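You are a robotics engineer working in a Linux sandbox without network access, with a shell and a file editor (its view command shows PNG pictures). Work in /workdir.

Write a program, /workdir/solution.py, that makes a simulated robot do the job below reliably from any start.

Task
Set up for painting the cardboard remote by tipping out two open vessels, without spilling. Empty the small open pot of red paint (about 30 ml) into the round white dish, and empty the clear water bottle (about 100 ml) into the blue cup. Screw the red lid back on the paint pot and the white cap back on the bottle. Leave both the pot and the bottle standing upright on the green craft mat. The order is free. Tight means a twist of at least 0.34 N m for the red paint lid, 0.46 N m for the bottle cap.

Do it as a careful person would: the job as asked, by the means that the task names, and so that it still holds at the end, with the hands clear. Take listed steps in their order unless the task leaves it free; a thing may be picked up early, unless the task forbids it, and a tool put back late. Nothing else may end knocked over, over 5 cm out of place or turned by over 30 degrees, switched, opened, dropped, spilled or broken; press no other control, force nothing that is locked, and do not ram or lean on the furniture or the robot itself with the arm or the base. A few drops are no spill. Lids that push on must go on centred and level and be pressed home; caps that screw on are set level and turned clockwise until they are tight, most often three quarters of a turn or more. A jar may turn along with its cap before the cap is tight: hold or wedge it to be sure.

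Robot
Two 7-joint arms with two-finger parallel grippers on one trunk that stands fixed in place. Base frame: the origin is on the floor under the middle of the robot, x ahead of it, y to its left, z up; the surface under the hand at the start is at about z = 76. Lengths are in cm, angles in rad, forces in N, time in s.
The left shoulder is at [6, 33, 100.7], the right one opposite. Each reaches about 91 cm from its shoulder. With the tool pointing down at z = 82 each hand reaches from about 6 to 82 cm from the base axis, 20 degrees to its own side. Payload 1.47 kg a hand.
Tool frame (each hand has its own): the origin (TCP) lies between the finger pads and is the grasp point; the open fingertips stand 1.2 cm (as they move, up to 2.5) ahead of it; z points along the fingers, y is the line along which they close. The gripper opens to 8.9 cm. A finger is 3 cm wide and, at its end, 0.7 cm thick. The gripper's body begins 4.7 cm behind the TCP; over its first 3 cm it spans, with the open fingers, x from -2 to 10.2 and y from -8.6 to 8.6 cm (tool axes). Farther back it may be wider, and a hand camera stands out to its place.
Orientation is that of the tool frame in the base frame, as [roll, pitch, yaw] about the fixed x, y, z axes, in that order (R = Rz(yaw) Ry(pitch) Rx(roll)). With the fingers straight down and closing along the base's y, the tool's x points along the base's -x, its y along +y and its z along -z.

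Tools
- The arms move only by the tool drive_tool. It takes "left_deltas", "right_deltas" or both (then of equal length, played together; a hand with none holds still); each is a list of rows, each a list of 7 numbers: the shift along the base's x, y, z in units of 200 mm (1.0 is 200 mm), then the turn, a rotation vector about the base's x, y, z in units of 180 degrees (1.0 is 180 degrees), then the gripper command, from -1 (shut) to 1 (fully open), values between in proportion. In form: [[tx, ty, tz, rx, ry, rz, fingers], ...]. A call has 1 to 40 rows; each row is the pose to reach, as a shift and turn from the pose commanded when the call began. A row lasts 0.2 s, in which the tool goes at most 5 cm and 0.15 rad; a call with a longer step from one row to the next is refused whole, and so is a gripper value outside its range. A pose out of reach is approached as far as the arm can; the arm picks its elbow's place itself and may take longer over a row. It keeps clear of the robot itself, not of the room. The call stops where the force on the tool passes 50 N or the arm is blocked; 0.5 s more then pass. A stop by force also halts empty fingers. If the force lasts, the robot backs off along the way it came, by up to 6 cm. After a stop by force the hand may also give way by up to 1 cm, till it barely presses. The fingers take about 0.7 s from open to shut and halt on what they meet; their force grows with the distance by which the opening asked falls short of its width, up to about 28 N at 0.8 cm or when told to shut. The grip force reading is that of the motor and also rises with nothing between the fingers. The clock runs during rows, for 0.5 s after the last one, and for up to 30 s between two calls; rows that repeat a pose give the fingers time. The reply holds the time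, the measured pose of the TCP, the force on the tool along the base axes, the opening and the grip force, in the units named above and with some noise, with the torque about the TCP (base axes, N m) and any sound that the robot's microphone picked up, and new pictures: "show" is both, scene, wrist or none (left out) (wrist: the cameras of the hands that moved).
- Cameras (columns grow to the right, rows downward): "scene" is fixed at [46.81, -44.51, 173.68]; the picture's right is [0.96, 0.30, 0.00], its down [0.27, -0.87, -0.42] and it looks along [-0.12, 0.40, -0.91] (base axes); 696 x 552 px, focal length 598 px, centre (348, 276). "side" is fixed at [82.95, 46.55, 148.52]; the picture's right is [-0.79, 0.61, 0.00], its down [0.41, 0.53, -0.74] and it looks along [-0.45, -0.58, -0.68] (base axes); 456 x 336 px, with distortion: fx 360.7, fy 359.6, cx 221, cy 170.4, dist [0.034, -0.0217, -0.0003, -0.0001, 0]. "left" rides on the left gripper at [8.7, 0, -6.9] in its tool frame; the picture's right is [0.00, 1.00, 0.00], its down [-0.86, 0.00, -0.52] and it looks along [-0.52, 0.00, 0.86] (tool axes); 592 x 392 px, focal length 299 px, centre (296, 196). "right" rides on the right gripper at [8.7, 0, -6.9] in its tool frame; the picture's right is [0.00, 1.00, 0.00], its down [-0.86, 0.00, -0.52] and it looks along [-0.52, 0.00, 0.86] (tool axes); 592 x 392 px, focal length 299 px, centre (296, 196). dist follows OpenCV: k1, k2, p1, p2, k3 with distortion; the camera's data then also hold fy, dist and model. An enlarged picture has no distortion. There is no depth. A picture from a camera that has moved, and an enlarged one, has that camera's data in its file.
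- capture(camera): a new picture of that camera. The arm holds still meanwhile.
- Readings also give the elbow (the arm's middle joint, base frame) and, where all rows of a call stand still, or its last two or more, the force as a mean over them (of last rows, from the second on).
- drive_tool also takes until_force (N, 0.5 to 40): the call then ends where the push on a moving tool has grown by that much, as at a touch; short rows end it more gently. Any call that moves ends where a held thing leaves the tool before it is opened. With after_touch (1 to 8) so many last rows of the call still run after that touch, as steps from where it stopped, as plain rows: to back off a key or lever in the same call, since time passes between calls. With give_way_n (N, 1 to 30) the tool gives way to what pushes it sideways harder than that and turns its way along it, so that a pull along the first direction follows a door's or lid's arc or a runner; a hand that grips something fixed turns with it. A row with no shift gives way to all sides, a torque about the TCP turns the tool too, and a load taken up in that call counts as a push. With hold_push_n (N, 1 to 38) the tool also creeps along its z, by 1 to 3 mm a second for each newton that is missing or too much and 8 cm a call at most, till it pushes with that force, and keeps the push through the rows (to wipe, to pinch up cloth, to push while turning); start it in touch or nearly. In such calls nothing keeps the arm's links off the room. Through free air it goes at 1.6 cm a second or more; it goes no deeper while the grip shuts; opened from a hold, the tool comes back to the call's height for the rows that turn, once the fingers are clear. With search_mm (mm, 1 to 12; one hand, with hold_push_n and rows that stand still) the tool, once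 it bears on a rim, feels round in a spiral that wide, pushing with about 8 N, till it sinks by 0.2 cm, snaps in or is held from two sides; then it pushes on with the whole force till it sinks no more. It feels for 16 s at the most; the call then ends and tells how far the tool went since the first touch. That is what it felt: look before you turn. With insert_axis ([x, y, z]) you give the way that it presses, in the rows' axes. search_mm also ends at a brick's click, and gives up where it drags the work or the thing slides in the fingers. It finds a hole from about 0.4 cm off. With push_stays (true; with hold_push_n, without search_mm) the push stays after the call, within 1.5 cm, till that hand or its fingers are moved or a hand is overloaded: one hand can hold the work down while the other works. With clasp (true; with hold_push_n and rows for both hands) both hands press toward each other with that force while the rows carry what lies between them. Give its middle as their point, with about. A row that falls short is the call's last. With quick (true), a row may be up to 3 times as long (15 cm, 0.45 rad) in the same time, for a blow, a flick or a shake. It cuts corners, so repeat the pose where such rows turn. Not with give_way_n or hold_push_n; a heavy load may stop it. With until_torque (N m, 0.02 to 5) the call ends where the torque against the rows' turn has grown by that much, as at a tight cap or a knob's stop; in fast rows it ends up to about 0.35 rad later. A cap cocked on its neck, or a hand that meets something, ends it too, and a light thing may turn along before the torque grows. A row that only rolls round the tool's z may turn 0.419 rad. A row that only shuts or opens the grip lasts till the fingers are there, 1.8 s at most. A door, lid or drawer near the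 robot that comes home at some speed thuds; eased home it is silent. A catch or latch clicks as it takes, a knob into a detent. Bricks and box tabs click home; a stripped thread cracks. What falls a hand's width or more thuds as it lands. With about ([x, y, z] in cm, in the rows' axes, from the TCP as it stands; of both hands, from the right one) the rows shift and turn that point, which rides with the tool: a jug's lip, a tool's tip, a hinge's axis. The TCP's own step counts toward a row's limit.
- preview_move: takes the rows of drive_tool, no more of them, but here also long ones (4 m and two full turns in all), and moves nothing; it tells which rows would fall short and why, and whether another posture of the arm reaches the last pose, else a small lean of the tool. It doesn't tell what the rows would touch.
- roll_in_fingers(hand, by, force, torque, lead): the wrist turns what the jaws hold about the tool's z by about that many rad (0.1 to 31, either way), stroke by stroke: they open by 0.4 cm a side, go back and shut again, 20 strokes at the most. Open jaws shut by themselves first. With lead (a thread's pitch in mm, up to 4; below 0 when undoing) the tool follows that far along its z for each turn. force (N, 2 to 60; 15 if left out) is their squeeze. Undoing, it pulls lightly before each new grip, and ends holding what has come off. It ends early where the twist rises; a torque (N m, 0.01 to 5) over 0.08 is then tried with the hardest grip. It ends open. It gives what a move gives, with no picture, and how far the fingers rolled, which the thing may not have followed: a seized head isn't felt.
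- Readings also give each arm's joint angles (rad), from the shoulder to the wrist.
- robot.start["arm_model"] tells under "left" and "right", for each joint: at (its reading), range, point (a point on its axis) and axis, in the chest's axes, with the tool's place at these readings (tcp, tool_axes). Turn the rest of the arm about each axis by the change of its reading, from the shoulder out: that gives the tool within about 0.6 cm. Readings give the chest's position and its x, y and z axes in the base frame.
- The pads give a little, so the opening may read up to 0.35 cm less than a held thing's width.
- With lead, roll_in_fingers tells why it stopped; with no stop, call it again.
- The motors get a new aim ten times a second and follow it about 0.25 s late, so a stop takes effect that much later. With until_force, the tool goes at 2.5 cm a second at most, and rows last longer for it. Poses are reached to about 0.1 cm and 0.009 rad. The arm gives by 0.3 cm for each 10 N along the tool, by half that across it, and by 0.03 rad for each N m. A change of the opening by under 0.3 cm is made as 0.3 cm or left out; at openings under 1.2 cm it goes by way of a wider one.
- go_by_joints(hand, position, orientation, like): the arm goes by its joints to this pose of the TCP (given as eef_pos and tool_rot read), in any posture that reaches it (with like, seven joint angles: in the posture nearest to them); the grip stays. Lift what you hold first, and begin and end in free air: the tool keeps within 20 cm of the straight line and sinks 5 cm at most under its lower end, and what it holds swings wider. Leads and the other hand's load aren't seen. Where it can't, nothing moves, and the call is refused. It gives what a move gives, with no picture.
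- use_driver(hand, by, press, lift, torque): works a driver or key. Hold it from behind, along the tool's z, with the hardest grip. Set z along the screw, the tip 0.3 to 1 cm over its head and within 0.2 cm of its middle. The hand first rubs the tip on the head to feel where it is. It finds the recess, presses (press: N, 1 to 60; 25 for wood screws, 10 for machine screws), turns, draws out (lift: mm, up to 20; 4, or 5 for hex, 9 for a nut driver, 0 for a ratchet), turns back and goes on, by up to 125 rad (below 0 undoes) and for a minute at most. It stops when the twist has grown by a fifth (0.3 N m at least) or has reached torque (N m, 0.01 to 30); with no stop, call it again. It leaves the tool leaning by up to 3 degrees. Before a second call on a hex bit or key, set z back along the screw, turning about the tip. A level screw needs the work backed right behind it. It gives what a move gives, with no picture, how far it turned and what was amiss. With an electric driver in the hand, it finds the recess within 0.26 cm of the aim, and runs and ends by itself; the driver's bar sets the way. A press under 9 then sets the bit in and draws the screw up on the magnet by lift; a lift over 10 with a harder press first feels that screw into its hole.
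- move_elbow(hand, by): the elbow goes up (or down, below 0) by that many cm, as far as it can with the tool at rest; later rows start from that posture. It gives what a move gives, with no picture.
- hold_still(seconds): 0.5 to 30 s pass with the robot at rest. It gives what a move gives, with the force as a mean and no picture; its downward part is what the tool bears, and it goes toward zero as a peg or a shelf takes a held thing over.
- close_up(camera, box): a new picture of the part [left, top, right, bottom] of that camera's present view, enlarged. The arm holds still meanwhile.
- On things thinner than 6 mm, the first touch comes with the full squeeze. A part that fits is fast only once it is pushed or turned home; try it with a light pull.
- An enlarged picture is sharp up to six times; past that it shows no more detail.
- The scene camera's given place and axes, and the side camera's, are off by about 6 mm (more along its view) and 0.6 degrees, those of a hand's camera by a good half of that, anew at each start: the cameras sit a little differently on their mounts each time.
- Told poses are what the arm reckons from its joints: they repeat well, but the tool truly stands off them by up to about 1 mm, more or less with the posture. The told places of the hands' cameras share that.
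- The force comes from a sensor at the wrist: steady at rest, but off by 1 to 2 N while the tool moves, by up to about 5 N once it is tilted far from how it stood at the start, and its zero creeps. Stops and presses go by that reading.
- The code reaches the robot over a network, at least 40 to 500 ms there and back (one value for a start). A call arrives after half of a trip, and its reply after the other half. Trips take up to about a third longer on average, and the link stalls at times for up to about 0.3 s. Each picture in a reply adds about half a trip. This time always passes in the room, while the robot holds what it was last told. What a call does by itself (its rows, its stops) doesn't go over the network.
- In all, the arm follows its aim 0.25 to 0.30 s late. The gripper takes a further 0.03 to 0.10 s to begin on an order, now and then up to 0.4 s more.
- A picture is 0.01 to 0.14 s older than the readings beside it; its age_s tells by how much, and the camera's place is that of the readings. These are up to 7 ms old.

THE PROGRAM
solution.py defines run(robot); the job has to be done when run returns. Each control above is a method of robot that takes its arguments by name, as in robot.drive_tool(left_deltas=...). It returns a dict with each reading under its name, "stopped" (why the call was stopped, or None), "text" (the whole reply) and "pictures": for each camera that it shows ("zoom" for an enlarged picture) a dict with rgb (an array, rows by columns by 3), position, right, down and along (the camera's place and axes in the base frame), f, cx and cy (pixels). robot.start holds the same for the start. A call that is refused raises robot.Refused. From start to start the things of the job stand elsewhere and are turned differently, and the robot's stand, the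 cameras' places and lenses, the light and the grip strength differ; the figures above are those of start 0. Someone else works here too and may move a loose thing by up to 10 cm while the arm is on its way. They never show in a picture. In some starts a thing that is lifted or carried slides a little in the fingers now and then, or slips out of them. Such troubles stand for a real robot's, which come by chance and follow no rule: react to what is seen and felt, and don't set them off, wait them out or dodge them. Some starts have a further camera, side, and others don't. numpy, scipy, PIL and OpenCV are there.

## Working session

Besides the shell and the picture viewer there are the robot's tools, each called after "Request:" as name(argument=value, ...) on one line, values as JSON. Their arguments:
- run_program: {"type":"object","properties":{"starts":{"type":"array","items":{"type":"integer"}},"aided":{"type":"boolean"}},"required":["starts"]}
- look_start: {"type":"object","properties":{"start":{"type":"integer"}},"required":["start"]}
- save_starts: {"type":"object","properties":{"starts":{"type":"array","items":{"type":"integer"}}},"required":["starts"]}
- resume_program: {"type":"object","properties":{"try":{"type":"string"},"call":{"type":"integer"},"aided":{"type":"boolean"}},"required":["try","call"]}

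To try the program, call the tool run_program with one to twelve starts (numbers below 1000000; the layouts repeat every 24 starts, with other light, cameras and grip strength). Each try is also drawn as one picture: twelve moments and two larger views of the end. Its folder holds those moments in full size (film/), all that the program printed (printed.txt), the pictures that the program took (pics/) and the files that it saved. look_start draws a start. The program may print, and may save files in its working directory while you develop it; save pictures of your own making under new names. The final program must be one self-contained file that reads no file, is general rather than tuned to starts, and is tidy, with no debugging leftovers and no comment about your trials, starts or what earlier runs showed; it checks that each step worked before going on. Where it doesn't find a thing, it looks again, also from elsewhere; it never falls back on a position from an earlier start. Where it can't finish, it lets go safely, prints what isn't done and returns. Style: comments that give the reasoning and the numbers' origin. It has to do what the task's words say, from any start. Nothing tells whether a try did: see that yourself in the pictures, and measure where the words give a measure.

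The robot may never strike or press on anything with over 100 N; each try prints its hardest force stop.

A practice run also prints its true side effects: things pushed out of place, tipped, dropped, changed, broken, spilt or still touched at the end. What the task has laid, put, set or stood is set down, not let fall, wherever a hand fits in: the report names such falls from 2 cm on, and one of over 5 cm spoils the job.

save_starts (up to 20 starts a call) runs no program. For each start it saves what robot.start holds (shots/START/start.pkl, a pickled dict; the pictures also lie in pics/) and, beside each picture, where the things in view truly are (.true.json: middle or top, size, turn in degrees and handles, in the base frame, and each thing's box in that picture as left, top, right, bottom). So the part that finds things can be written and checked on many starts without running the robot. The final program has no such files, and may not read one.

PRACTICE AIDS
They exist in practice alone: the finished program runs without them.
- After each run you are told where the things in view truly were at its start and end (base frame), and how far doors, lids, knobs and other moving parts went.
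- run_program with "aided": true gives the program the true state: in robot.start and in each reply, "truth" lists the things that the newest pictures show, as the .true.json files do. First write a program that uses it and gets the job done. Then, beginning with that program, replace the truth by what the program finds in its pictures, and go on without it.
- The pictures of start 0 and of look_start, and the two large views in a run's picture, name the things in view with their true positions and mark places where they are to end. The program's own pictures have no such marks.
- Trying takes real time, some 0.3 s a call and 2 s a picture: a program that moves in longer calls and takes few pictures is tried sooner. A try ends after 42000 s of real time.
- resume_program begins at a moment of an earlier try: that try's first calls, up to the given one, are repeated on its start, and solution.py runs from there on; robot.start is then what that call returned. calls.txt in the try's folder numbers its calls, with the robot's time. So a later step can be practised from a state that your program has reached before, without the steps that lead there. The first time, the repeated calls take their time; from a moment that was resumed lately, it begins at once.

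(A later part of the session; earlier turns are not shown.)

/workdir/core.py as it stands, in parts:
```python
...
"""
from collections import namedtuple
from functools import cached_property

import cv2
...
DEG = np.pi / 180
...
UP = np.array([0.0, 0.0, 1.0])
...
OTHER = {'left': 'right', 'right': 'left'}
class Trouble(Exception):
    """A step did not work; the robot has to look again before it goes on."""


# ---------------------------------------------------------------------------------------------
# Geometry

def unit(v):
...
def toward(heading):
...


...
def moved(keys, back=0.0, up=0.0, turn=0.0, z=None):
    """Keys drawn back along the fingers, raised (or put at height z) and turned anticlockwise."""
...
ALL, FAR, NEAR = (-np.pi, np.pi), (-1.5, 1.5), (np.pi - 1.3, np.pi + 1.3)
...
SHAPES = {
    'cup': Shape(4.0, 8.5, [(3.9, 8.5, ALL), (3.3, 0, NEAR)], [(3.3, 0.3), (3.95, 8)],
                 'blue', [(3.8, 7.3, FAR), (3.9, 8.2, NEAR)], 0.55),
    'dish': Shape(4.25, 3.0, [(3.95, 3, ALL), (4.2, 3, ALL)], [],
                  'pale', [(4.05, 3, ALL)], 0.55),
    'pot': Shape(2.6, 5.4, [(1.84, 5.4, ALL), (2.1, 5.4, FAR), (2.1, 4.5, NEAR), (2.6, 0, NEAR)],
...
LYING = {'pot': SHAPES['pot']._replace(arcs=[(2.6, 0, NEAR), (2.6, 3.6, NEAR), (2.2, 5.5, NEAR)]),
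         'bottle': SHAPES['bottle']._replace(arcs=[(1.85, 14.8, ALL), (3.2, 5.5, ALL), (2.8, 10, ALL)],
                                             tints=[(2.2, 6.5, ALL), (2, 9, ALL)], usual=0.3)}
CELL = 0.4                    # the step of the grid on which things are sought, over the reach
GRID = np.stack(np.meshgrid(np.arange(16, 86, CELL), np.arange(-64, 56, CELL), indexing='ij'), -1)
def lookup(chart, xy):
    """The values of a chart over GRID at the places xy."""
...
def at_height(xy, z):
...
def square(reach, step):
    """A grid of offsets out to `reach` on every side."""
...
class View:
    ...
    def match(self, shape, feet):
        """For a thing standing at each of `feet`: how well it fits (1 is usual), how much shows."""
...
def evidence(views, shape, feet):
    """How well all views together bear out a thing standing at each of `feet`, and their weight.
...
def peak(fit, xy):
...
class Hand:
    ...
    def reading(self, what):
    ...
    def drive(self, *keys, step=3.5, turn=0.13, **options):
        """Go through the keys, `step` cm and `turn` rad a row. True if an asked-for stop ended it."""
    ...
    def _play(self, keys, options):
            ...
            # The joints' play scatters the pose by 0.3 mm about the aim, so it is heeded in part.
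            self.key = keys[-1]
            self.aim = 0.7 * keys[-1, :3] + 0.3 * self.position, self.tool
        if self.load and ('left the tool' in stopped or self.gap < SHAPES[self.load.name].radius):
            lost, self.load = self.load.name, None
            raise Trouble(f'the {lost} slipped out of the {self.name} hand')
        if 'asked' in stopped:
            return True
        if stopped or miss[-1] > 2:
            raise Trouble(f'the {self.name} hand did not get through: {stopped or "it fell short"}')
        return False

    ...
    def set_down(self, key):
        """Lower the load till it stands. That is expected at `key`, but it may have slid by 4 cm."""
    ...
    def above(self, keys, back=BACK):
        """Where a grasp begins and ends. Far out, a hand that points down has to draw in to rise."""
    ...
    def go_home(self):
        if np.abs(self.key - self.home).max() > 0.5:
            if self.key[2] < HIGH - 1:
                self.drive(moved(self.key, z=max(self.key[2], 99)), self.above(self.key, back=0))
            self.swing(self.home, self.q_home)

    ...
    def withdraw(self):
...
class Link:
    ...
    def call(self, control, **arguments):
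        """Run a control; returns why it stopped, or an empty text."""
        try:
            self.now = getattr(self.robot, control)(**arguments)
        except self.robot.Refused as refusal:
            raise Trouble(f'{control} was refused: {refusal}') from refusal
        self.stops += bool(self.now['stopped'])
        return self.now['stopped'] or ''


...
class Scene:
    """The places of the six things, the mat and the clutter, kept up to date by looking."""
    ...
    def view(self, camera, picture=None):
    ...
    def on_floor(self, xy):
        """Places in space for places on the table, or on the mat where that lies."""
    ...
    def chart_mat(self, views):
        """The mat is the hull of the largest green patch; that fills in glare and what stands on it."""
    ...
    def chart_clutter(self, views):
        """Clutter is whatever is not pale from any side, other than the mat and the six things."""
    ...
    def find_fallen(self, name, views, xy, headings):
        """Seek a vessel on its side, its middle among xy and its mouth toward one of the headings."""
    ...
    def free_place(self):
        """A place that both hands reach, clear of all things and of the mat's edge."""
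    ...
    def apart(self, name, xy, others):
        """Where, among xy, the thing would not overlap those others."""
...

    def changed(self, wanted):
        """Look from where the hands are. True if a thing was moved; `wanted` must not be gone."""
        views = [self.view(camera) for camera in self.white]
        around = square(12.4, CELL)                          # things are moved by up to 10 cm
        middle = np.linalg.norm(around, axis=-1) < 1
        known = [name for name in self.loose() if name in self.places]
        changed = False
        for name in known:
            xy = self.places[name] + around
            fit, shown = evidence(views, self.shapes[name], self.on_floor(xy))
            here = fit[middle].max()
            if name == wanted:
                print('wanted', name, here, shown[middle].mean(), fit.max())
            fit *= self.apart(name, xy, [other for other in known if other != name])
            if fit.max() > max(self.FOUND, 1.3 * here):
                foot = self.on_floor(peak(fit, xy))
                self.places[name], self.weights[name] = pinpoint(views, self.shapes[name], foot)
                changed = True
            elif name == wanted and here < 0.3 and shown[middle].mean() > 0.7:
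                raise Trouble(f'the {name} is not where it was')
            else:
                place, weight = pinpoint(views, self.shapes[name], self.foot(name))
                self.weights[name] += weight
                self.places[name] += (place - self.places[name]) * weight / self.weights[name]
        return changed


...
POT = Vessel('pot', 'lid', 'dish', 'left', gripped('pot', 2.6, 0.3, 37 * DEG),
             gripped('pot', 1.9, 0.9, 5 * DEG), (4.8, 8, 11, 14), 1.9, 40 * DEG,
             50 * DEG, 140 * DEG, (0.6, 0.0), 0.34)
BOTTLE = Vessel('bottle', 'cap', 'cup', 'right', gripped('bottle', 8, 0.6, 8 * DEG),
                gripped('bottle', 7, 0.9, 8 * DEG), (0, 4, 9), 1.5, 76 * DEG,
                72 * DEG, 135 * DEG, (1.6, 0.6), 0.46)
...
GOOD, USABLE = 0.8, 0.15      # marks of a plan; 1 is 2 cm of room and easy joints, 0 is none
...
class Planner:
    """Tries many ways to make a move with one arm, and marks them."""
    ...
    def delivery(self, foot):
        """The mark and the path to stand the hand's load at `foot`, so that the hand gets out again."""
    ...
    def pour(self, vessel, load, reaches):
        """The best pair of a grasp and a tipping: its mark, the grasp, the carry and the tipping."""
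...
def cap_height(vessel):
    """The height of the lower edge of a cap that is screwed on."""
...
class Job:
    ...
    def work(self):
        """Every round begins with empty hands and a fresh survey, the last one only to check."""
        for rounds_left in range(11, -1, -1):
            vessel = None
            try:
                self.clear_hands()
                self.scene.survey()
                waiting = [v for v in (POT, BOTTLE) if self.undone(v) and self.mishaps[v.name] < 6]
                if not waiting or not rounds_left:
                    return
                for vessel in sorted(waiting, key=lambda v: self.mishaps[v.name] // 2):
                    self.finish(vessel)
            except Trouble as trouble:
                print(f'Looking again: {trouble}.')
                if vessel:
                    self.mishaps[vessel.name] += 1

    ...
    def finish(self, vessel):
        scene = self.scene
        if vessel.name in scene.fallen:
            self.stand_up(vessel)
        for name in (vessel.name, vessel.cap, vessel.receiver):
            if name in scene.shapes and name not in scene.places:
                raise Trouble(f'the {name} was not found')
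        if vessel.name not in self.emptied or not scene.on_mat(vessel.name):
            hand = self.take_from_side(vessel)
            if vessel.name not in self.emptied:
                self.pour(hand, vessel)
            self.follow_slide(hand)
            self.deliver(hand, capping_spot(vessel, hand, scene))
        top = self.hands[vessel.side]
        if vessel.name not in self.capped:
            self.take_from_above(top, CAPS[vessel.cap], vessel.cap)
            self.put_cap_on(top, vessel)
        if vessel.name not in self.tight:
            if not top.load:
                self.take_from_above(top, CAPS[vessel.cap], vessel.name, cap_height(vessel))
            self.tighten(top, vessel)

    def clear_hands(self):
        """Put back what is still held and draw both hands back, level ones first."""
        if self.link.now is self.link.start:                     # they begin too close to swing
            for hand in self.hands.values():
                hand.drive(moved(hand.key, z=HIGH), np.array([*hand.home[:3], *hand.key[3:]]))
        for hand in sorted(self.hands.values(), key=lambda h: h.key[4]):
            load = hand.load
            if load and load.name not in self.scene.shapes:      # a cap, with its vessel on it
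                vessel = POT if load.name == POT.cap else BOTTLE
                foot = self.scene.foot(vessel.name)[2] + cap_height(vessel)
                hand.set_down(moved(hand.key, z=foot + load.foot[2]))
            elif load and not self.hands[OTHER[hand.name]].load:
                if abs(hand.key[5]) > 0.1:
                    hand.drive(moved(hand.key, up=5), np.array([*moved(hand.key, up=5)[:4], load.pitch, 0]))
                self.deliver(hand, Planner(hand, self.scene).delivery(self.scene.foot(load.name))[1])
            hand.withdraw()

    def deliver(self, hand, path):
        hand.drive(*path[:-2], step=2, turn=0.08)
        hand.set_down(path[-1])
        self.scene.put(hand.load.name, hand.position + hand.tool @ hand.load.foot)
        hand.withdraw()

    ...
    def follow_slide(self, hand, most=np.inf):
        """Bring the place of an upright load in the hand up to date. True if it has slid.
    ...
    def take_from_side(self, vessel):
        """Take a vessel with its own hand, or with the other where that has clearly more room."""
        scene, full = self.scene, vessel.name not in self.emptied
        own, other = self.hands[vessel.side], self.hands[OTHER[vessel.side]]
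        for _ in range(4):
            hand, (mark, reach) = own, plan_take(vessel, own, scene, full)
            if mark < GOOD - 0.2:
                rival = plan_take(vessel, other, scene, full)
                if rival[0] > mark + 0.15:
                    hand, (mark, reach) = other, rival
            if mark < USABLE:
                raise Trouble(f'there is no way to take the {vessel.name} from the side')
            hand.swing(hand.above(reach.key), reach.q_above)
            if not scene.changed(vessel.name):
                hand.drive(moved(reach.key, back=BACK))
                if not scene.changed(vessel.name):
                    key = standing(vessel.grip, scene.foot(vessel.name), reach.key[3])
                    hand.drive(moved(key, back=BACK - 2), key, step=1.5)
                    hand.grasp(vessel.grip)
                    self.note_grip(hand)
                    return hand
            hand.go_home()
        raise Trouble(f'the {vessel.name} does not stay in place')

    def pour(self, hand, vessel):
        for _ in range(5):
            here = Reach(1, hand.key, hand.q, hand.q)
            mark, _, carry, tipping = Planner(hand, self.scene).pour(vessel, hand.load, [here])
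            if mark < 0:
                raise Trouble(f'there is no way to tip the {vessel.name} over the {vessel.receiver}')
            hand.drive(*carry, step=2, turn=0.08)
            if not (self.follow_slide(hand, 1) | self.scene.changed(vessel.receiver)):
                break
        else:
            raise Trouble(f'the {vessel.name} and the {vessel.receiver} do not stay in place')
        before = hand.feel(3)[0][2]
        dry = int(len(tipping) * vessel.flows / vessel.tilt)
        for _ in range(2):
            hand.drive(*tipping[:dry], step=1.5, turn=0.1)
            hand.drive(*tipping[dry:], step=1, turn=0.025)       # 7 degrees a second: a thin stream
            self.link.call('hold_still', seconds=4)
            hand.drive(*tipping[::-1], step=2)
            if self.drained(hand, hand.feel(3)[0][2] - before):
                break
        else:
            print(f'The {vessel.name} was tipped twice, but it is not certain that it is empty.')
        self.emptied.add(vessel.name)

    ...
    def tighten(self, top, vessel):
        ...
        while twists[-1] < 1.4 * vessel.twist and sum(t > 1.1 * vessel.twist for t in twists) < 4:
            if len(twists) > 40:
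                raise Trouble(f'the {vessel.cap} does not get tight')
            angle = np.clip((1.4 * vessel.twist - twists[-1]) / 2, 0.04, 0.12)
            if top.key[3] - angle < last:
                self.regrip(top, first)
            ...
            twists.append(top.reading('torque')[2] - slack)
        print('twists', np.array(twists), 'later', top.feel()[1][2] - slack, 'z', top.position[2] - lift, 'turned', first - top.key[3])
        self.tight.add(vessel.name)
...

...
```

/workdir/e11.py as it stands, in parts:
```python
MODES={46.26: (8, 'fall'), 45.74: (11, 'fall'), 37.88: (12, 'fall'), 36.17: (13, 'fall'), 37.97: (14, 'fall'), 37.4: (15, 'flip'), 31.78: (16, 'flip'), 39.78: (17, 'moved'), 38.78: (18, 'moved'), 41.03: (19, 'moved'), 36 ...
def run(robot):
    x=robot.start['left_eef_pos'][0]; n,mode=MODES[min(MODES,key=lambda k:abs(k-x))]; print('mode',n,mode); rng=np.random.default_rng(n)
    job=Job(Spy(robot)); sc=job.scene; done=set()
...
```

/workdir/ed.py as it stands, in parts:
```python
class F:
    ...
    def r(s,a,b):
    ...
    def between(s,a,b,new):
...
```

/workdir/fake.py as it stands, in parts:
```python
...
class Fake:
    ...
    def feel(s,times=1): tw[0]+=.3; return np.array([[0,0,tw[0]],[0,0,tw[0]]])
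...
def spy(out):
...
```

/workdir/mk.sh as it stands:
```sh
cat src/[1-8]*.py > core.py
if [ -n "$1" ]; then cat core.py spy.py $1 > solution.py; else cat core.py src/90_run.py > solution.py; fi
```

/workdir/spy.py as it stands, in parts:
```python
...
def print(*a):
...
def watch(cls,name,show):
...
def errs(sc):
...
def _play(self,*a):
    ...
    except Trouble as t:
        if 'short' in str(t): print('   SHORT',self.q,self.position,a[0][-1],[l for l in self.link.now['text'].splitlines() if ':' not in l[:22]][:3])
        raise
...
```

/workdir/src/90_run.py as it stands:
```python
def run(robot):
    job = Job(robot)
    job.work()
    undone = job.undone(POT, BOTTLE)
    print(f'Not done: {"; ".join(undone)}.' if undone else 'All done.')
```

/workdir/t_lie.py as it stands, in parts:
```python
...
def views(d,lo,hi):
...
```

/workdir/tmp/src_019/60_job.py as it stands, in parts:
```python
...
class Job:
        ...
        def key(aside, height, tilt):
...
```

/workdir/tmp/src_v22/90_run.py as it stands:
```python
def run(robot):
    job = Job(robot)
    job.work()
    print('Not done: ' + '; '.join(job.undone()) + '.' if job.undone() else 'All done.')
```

```bash
cd /workdir && cat > solution.py <<'E'
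def run(robot):
    print(robot.start['text']); print(robot.start['stopped'])
E
sed -n '38,42p' runs/024_start16/calls.txt; grep -h lighter runs/02[24]_start*/log.txt | awk '{printf "%s ", $4}'; echo; grep -h -E 'lighter|red ' runs/024_start17/log.txt
```

```text
38 85.4 s drive_tool
39 90.0 s drive_tool
40 92.8 s drive_tool
41 94.6 s drive_tool
42 105.2 s drive_tool
0.20 0.77 0.47 1.23 0.53 0.63 0.67 0.40 0.77 0.33 1.30 0.37 0.97 0.17 0.97 0.37 1.43 0.37 1.13 0.43 1.43 0.47 1.27 0.17 0.50 0.97 0.17 0.83 0.73 0.30 0.60 0.17 0.37 0.10 0.73 1.07 0.00 0.90 0.57 1.33 0.37 1.30 0.43 
#63 1410s lighter 0.17
#64 1411s red 0.10
#72 1472s plan delivered at z 84.28 to [63.12  9.03 79.08 -1.22  0.65  0.  ]
#186 2376s lighter 0.37
#195 2497s lighter 0.10
#202 2552s plan delivered at z 86.78 to [63.2  -6.99 84.38  1.57  0.14  0.  ]
#227 2671s    STOP stopped in row 18 (right hand): the force on the tool passed its limit at 57 N (the readings are from after the stop); the commanded pose is now the measured one
#227 2671s Looking again: the right hand did not get through: stopped in row 18 (right hand): the force on the tool passed its limit at 57 N (the readings are from after the stop); the commanded pose is now the measured one.
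#234 2734s plan delivered at z 98.08 to [ 59.73 -20.89  78.58  -0.68   1.57   0.  ]
```

Request:
resume_program(try="024_start16", call=42, aided=true)

```text
start 16: the program ran to its end; ended at 105 s after 0 calls; force stops 0; side effects: red paint/cap is still touched; picture: runs/025_start16/film.png
truly, at the start (base frame, cm): red paint pot middle [38.3, 21.7, 78.7], turned -110.0 degrees; mixing dish middle [42.0, -3.9, 77.5], turned -175.0 degrees; green craft mat top [65.6, -7.9, 76.3], turned -96.0 degrees; water bottle middle [45.6, -29.3, 84.4], turned 165.0 degrees; brush water cup middle [38.6, -17.1, 80.3], turned -146.0 degrees; red paint lid middle [34.7, 10.2, 76.6], turned -96.0 degrees; bottle cap middle [53.8, -31.8, 76.8], turned -96.0 degrees
truly, at the end (base frame, cm): red paint pot middle [38.3, 21.7, 78.7], turned -110.0 degrees; mixing dish middle [42.0, -3.9, 77.5], turned -175.0 degrees; green craft mat top [65.6, -7.9, 76.3], turned -96.0 degrees; water bottle middle [45.6, -29.3, 84.4], turned 165.0 degrees; brush water cup middle [38.6, -17.1, 80.3], turned -146.0 degrees; red paint lid middle [39.2, 8.8, 103.6], turned 144.0 degrees; card offcut middle [61.9, 14.0, 76.5], turned 34.0 degrees; card offcut middle [61.2, 18.2, 76.5], turned -71.0 degrees; card offcut middle [64.3, 17.1, 76.5], turned -116.0 degrees; scrap tray middle [65.4, 15.8, 77.5], turned -96.0 degrees; card offcut middle [66.0, 13.3, 76.5], turned -26.0 degrees; card offcut middle [67.8, 17.9, 76.5], turned 4.0 degrees; card offcut middle [69.1, 14.9, 76.5], turned 119.0 degrees; green craft mat middle [65.6, -7.9, 76.1], turned -97.0 degrees
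t: 105.2
left_eef_pos: [39.22, 8.82, 104.01]
left_tool_rot: [-3.138, -0.079, -1.526]
left_contact_force: [14.3, -5.5, 24.8]
left_torque: [-1.86, 0.8, 1.19]
left_finger_gap: 4.69
left_grasp_force: 26.0
left_joint angles: [0.578, -0.272, 0.016, 2.126, 0.07, 1.239, -0.951]
left_elbow: [3.6, 34.48, 130.29]
right_eef_pos: [40.95, -1.22, 110.33]
right_tool_rot: [-1.594, 0.014, 0.026]
right_contact_force: [-13.2, 5.2, -25.1]
right_torque: [-0.37, -0.31, 0.21]
right_finger_gap: 0.0
right_grasp_force: 22.4
right_joint angles: [0.171, -0.223, 0.058, 2.452, 1.688, 1.407, -0.653]
right_elbow: [4.58, -32.91, 130.41]
left joints allow a turn about the tool's z of: [2.269, -4.887]
chest position: [-0.01, -0.01, 100.68]
chest axes: [[1.0, 0.0001, -0.0001], [-0.0001, 1.0, 0.0], [0.0001, 0.0, 1.0]]
None
```

```bash
cd /workdir && cat ed.py && cat dbg.py && grep -n "print(" src/*.py | cut -c1-90 && grep -n "changed\|sight_twice" fake.py t_*.py spy.py | cut -c1-160
```

```text
class F:
    def __init__(s,n): s.p='src/'+n+'.py'; s.s=open(s.p).read()
    def r(s,a,b):
        assert s.s.count(a)==1,(s.p,s.s.count(a),a); s.s=s.s.replace(a,b); open(s.p,'w').write(s.s); return s
    def between(s,a,b,new):
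        assert s.s.count(a)==1,(s.p,s.s.count(a),a)
        i=s.s.index(a); j=s.s.index(b,i) if b else len(s.s); s.s=s.s[:i]+new+s.s[j:]; open(s.p,'w').write(s.s); return s
def run(robot):
    job=Job(Spy(robot))
    job.work(); print('undone',job.undone(POT,BOTTLE),{k:int(v) for k,v in TM.items()},'cpu',int(time.process_time()))
src/40_scene.py:172:        print('lying', name, fits.max(), peak(fits[best], middles), he
src/40_scene.py:202:                print('wanted', name, here, shown[middle].mean(), fit.
src/50_plan.py:252:        print('plan spot', spots[i], marks[i], carried, mark)
src/60_job.py:34:                print(f'Looking again: {trouble}.')
src/60_job.py:92:        print('in hand', hand.load.name, self.bias, fit.max())
src/60_job.py:103:        print('in hand', hand.load.name, offsets[best], fit[best], fit[n
src/60_job.py:106:        print('SLID')
src/60_job.py:121:        print('stand up', hand.name, reach.mark, lean / DEG)
src/60_job.py:207:            print(f'The {vessel.name} was tipped twice, but it is not ce
src/60_job.py:212:        print('lighter', lighter)
src/60_job.py:218:        print('red', view.sample(view.colour('red'), view.project(inside
src/60_job.py:261:        print('sight', name, foot, *feet, *sizes, *fits)
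src/60_job.py:309:            print('depth', depth)
src/60_job.py:326:        print('snug', depth, 'turned', (seated[3] - hand.key[3]) / DEG)
src/60_job.py:359:        print('twists', np.array(twists), 'later', top.feel()[1][2] - sl
src/90_run.py:5:    print(f'Not done: {"; ".join(undone)}.' if undone else 'All done.')
fake.py:44:    Scene.__init__=init; Scene.survey=lambda s:None; Scene.changed=lambda s,w:False; Scene.view=lambda s,c:None
fake.py:48:    Hand.feel=feel; Job.note_grip=Job.follow_slide=lambda s,h,*a:False; Job.drained=lambda *a:True; Job.sight_twice=lambda s,h,name,foot,opp:(h.drive
spy.py:40:watch(Scene,'changed',lambda s,r,w:print('changed',w,r,errs(s)) if r else 0)
```

```bash
cd /workdir && cp -r src tmp/src_v24 && python - <<'E'
import re
from ed import F
for n in ('40_scene','50_plan','60_job'):
    f=F(n); out=[]
    for l in f.s.split('\n'):
        if re.match(r"\s+print\('",l): l=l.replace("'later', top.feel()[1][2] - slack, ","")+'  # DBG'
        if l.strip()=='if name == wanted:': l+='  # DBG'
        out.append(l)
    s='\n'.join(out).replace('scene.changed(','scene.notice_moves(')
    open(f.p,'w').write(s)
F('10_head').r("from collections import namedtuple\n","from collections import namedtuple\nfrom contextlib import suppress\n").r('''has to look again before it goes on."""
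''','''has to look again before it goes on."""


class FellShort(Trouble):
    """A hand ended short of its goal, though nothing stopped it."""
''')
F('30_rig').r('''        if stopped or miss[-1] > 2:
            raise Trouble(f'the {self.name} hand did not get through: {stopped or "it fell short"}')
''','''        if stopped:
            raise Trouble(f'the {self.name} hand was {stopped}')
        if miss[-1] > 2:
            raise FellShort(f'the {self.name} hand did not reach its goal')
''').r('''                self.drive(moved(self.key, z=max(self.key[2], 99)), self.above(self.key, back=0))
''','''                with suppress(FellShort):    # a stretched arm rises as far as it can
                    self.drive(moved(self.key, z=max(self.key[2], 99)), self.above(self.key, back=0))
''')
F('40_scene').r('''    def changed(self, wanted):''','''    def notice_moves(self, wanted=None):''')
F('60_job').between('''        for hand in sorted(self.hands.values(), key=lambda h: h.key[4]):''','''    def deliver(''','''        for hand in sorted(self.hands.values(), key=lambda h: (bool(h.load), h.key[4])):
            if hand.load and not self.hands[OTHER[hand.name]].load:
                self.put_back(hand)
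            hand.withdraw()

    def put_back(self, hand):
        scene, load = self.scene, hand.load
        if load.name not in scene.shapes:                        # a cap, with its vessel on it
            vessel = POT if load.name == POT.cap else BOTTLE
            hand.set_down(moved(hand.key, z=scene.foot(vessel.name)[2] + cap_height(vessel) + load.foot[2]))
            return
        if abs(hand.key[5]) > 0.1:
            raised = moved(hand.key, up=5)
            hand.drive(raised, np.array([*raised[:4], load.pitch, 0]))
        scene.notice_moves()
        ways = [Planner(hand, scene).delivery(foot) for foot in (scene.foot(load.name), scene.free_place())]
        self.deliver(hand, max(ways, key=lambda way: min(way[0], USABLE))[1])

''').r('''draw both hands back, level ones first."""''','''draw both hands back, empty and level ones first."""''').r('''            self.follow_slide(hand)
            self.deliver(''','''            self.follow_slide(hand)
            scene.notice_moves()
            self.deliver(''').r('''    def pour(self, hand, vessel):
''','''    def pour(self, hand, vessel):
        self.scene.notice_moves()
''').r('''        scene = self.scene
        for _ in range(3):
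            foot = scene.foot(vessel.name)''','''        scene = self.scene
        scene.notice_moves()
        for _ in range(3):
            foot = scene.foot(vessel.name)''').r("            except Trouble as trouble:","            except (Trouble, self.link.robot.Refused) as trouble:")
F('30_rig').r('''        try:
            self.now = getattr(self.robot, control)(**arguments)
        except self.robot.Refused as refusal:
            raise Trouble(f'{control} was refused: {refusal}') from refusal
''','''        self.now = getattr(self.robot, control)(**arguments)
''')
s=open('spy.py').read().replace("watch(Scene,'changed',lambda s,r,w:print('changed',w,r,errs(s)) if r else 0)","watch(Scene,'notice_moves',lambda s,r,w=None:print('changed',w,r,errs(s)) if r else 0)").replace("if 'short' in str(t): print('   SHORT',self.q,self.position,a[0][-1],","if isinstance(t,FellShort): print('   SHORT',self.q,self.position,a[0][-1],self.reading('contact_force'),")
open('spy.py','w').write(s)
E
sed -n 40,70p fake.py; cat par.sh
```

```text
        s.link,s.hands=link,hands; s.shapes={k:SHAPES[k] for k in list(SHAPES)[:6]}; s.places={k:W[k] for k in s.shapes}; s.weights={}; s.fallen={}
        d=np.abs(GRID-W['mat']); s.mat=np.maximum(0,np.minimum(11-d[...,0],15-d[...,1]))
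        box=lambda c,h:np.linalg.norm(np.maximum(np.abs(GRID-LAY[str(n)]['lid']-[32.1,-15.9]-c)-h,0),axis=-1)
        s.clutter=np.minimum(box([-1.6,23.6],[8.5,6]),box([-5,-45],[5,8]))
    Scene.__init__=init; Scene.survey=lambda s:None; Scene.changed=lambda s,w:False; Scene.view=lambda s,c:None
    def grasp(s,load): s.fingers(0); s.link.now[s.name+'_finger_gap']=s.link.robot.now[s.name+'_finger_gap']=2*SHAPES[load.name].radius; s.load=load
    Hand.grasp=grasp; tw=[0]
    def feel(s,times=1): tw[0]+=.3; return np.array([[0,0,tw[0]],[0,0,tw[0]]])
    Hand.feel=feel; Job.note_grip=Job.follow_slide=lambda s,h,*a:False; Job.drained=lambda *a:True; Job.sight_twice=lambda s,h,name,foot,opp:(h.drive(opp),foot)[1]
    core.print=lambda *a:out.append('!!'+a[0][14:]) if a[0].startswith('Looking') else None if a[0]=='plan spot' else None
    return out
ORIG={}
def spy(out):
    def w(obj,name,f):
        o=ORIG.setdefault(name,getattr(obj,name))
        def g(*a,**k): r=o(*a,**k); x=f(r,*a); x and out.append(x); return r
        setattr(obj,name,g)
    w(Planner,'pour',lambda r,s,v,l,re:'%s %s %.2f h%d/%d'%(v.name,s.hand.name[0],r[0],r[1].key[3]/DEG,r[3][0,3]/DEG) if len(re)>1 else 'z%.0f/%.2f'%(r[2][10,2],r[0]))
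    w(Job,'deliver',lambda r,s,h,p:'dz%.0f'%p[10,2])
    w(Planner,'top_grasp',lambda r,*a:'top %.2f t%d'%(r[0],r[3]) if r[0]<.7 or not r[3] else 0)
    w(core,'plan_hold',lambda r,v,h,sc,*a:'hold %.2f l%s |'%(r[0],r[1]) if v.cap not in sc.shapes else 0)
if __name__=='__main__':
    for n in map(int,sys.argv[1:]):
        out=setup(n%24,np.random.default_rng(n) if n>=24 else None); spy(out); t=time.time(); r=Fake(n%24); job=Job(r)
        try: job.work()
        except NotImplementedError: out.append('HELD')
        print(n,'OK' if not job.undone(POT,BOTTLE) else 'FAIL',' '.join(out)[:230],'%.0fs/%.0f'%(time.time()-t,r.t),flush=True)
export OMP_NUM_THREADS=1 OPENBLAS_NUM_THREADS=1; sh mk.sh; f=$1; shift
echo "$@" | tr ' ' '\n' | xargs -P2 -n3 python $f | sort -n
```

```bash
cd /workdir && sed -i 's/Scene.changed=lambda s,w:False/Scene.notice_moves=lambda s,w=None:False/; s/(h.drive(opp),foot)\[1\]/(h.drive(opp),(foot,False))[1]/' fake.py && cat > mk.sh <<'E'
cat src/[1-8]*.py > core.py
if [ -n "$1" ]; then cat core.py spy.py $1 > solution.py; else cat core.py src/90_run.py | grep -v '# DBG$' > solution.py; fi
E
cat t_lie.py; ls runs/024_start14/pics | tail -n 18 | tr '\n' ' '; python grid.py tmp/g.png 3 500 $(ls runs/024_start14/pics/*.png | tail -n 18 | head -n 6)
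```

```text
import sys,time,glob,vt
from core import *
def views(d,lo,hi):
    out=[]
    for f in sorted(glob.glob(d+'/pics/*.png')):
        n,c=f[:-4].split('/')[-1].split('_')
        if lo<=int(n)<=hi and c!='zoom':
            v0=View(vt.load(d+'/pics/000_'+c)); px=v0.project(at_height(GRID[30:100,40:240],TABLE)); W=np.median(v0.sample(v0.log,px)[v0.sample(v0.clear,px)>.99],0)
            v=View(vt.load(f[:-4]),W,c in('scene','side'))
            if not v.fixed: v.clear[250:,:190]=0; v.clear[250:,400:]=0
            out.append(v)
    return out
if __name__=='__main__':
  for d,lo,hi,c in (('runs/022_start45',248,279,(78.7,-8.5)),('runs/019_start29',454,466,(63.2,-2.2))):
    V=views(d,lo,hi); st=np.arange(-12,12.1,.4); xy=np.stack(np.meshgrid(st,st,indexing='ij'),-1)+c
    for near in (0,1):
        sh=SHAPES['bottle']; t=time.time(); R=[]
        sh=sh._replace(arcs=[(1.85,14.8,ALL),(3.2,5.5,ALL),(2.8,10,ALL)]+near*[(3.1,0,NEAR),(1.6,16.8,NEAR)],tints=[(2.2,6.5,ALL),(2,9,ALL)],usual=.3)
        for a in np.arange(0,360,6):
            ax=np.array([np.cos(a*DEG),np.sin(a*DEG),0])
            fit=evidence(V,sh._replace(axis=ax),at_height(xy,79.5)-8.4*ax)[0]; R.append((fit.max(),a,*(peak(fit,xy)-c)))
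        R.sort(reverse=True); print(d,len(V),near,'%.0fs'%(time.time()-t),np.round(R[:2],2).tolist(),[np.round(r,2).tolist() for r in R if abs(wrapped((r[1]-R[0][1])*DEG))>.5][:2])
472_left.json 472_left.png 474_left.json 474_left.png 477_right.json 477_right.png 479_right.json 479_right.png 481_right.json 481_right.png 483_scene.json 483_scene.png 484_right.json 484_right.png 485_left.json 485_left.png 486_side.json 486_side.png 
```

View /workdir/tmp/g.png

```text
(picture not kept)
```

```bash
cd /workdir && cat > t_lie3.py <<'E'
from t_lie import *
V=views('runs/024_start14',456,486); print(len(V))
xy=GRID[30:,:]; c=np.array([51.8,8.9])
P=SHAPES['pot']
A=[(2.6, 0, NEAR), (2.6, 3.6, NEAR), (2.2, 5.5, NEAR)]
B=[(2.6, 0, NEAR), (2.4, 4.0, NEAR),(2.15,4.5,NEAR), (2.1, 5.4, NEAR)]
C=[(2.6, 0, NEAR), (2.4, 4.0, NEAR), (2.1, 5.4, ALL)]
W2=[(2.6,.2),(2.6,3.7),(2.1,4.5),(2.1,5.4)]
T={'A pale':P._replace(arcs=A,colour='pale',tints=[(2,1.8,ALL)]),'B pale':P._replace(arcs=B,wall=W2,colour='pale',tints=[(2,1,ALL),(2,2.8,ALL)]),'C pale':P._replace(arcs=C,wall=W2,colour='pale',tints=[(2,1,ALL),(2,2.8,ALL)])}
for k in sys.argv[1:]:
    sh=T[k]; t=time.time()
    F=np.array([evidence(V,sh._replace(axis=ax),at_height(xy,78.6)-2.7*ax)[0] for ax in toward(np.arange(0,360,24)*DEG)])
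    near=np.linalg.norm(xy-c,axis=-1)<4
    print(k,'true',(F*near).max((1,2)).round(2),peak(F.max(0)*near,xy).round(1)); G=F.max(0)*~near; o=[]
    for _ in range(6):
        p=peak(G,xy); o.append((round(float(G.max()),2),*p.round().tolist())); G=G*(np.linalg.norm(xy-p,axis=-1)>6)
    print('  false',o,'%.0fs'%(time.time()-t))
E
sh mk.sh; export OMP_NUM_THREADS=1; (python t_lie3.py 'A pale' 'C pale' & python t_lie3.py 'B pale'; wait)
```

```text
18
B pale true [0.53 0.51 0.36 0.56 0.75 0.42 0.28 0.38 0.55 0.34 0.39 0.76 0.68 0.38 0.38] [52.   8.8]
  false [(0.58, 77.0, -38.0), (0.57, 70.0, -63.0), (0.56, 68.0, 47.0), (0.55, 64.0, 34.0), (0.54, 57.0, -43.0), (0.54, 63.0, 52.0)] 60s
18
A pale true [0.52 0.5  0.31 0.61 0.82 0.48 0.31 0.48 0.56 0.37 0.32 0.85 0.6  0.4  0.39] [51.6  8.4]
  false [(0.8, 72.0, 46.0), (0.79, 58.0, -46.0), (0.7, 75.0, -63.0), (0.69, 65.0, 34.0), (0.65, 86.0, 42.0), (0.64, 53.0, 17.0)] 43s
C pale true [0.47 0.43 0.31 0.48 0.69 0.45 0.3  0.47 0.53 0.34 0.38 0.67 0.6  0.3  0.33] [51.6 10. ]
  false [(0.78, 63.0, 34.0), (0.68, 68.0, 45.0), (0.61, 77.0, -37.0), (0.58, 60.0, -54.0), (0.58, 57.0, -43.0), (0.58, 75.0, 48.0)] 61s
```

```bash
cd /workdir && python - <<'E'
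from ed import F
F('20_vision').r("""LYING = {'pot': SHAPES['pot']._replace(arcs=[(2.6, 0, NEAR), (2.6, 3.6, NEAR), (2.2, 5.5, NEAR)]),
""","""LYING = {'pot': SHAPES['pot']._replace(arcs=[(2.6, 0, NEAR), (2.4, 4, NEAR), (2.15, 4.5, NEAR),
                                             (2.1, 5.4, NEAR)],
                                       wall=[(2.6, 0.2), (2.6, 3.7), (2.1, 4.5), (2.1, 5.4)],
                                       colour='pale', tints=[(2, 1, ALL), (2, 2.8, ALL)], usual=0.3),
""")
F('40_scene').between("        shape = LYING[name]\n","    def free_place",'''        def fit(shape, places, heading):
            feet = self.on_floor(places) + shape.radius * UP - shape.height / 2 * toward(heading)
            free = self.apart(name, places, self.places) & (lookup(self.clutter, places) > 2)
            return free * evidence(views, shape._replace(axis=toward(heading)), feet)[0]

        fits = np.array([fit(LYING[name], xy, heading) for heading in headings])
        best = np.argmax(fits.max((1, 2)))
        middle = peak(fits[best], xy)
        print('lying', name, fits.max(), middle, headings[best] / DEG)  # DBG
        if fits.max() < self.FOUND:
            return False
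        # The pot's outline is nearly the same both ways round; the paint on its neck decides.
        heading = max(headings[best] + [0, np.pi], key=lambda way: np.max(
            sum(fit(shape, middle + square(1.2, CELL), way) for shape in (LYING[name], SHAPES[name]))))
        self.fallen[name] = self.on_floor(middle) + SHAPES[name].radius * UP, heading
        return True

''').r('''        self.fallen = {}
        for name in LYING.keys() - self.places.keys():
            self.find_fallen(name, views[-10:], GRID, np.arange(0, 360, 12) * DEG)
        self.chart_clutter(views)
''','''        self.fallen = {}
        self.chart_clutter(views)
        for name in LYING.keys() - self.places.keys():
            self.find_fallen(name, views[-10:], GRID, np.arange(0, 360, 12) * DEG)
''')
F('60_job').between("        if not scene.find_fallen(name, [scene.view","            raise Trouble(f'the fallen {name} could",'''        seen = scene.find_fallen(name, [scene.view(camera) for camera in scene.white],
                                 middle[:2] + square(3, 0.2), heading + np.arange(-12, 13, 2) * DEG)
        if not seen or abs(scene.fallen[name][1] - heading) > 20 * DEG:
''')
E
sh mk.sh; cat > t_lie4.py <<'E'
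from t_lie import *
V=views('runs/024_start14',456,486)
s=Scene.__new__(Scene); s.hands={}; s.mat=None; s.fallen={}; s.shapes={k:SHAPES[k] for k in ('cup','dish','lid','pot')}; s.places={'cup':np.array([28.5,-10]),'dish':np.array([31,4.1]),'lid':np.array([32.3,13.5])}
s.chart_mat(V); s.chart_clutter(V); t=time.time()
print(s.find_fallen('pot',V[-10:],GRID,np.arange(0,360,12)*DEG),s.fallen['pot'][0],s.fallen['pot'][1]/DEG,time.time()-t)
E
OMP_NUM_THREADS=1 python t_lie4.py & OMP_NUM_THREADS=1 python fake.py 1 2 3 | cut -c1-200; wait
```

```text
1 OK pot l 0.70 h-100/-100 z84/0.77 dz84 hold 0.86 l4.8 | bottle r 0.92 h130/160 z87/0.97 dz87 hold 0.88 l4 | 8s/348
2 OK pot l 0.94 h-90/-130 z81/0.94 dz81 hold 0.84 l8 | bottle r 0.92 h110/160 z87/0.96 dz90 hold 0.88 l4 | 8s/341
3 OK pot l 0.96 h-70/-130 z81/0.97 dz84 top 0.95 t0 hold 0.80 l4.8 | bottle r 0.88 h59/160 z87/0.90 dz87 hold 0.89 l4 | 7s/344
lying pot 0.9994652396252526 [52.   8.8] 276.0
True [52.   8.8 78.6] 276.0 85.08307695388794
```

```bash
cd /workdir && python - <<'E'
s=open('e11.py').read()
s="MODES={46.26:(8,'fall'),45.74:(11,'fall')}\n"+s.split('\n',1)[1]
s=s.replace("n,mode=MODES[min(MODES,key=lambda k:abs(k-x))]","n,mode=([MODES[k] for k in MODES if abs(k-x)<.03]+[(0,'none')])[0]")
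open('e12.py','w').write(s)
E
sh mk.sh e12.py; python -c "import solution"
```

```text
(no output)
```

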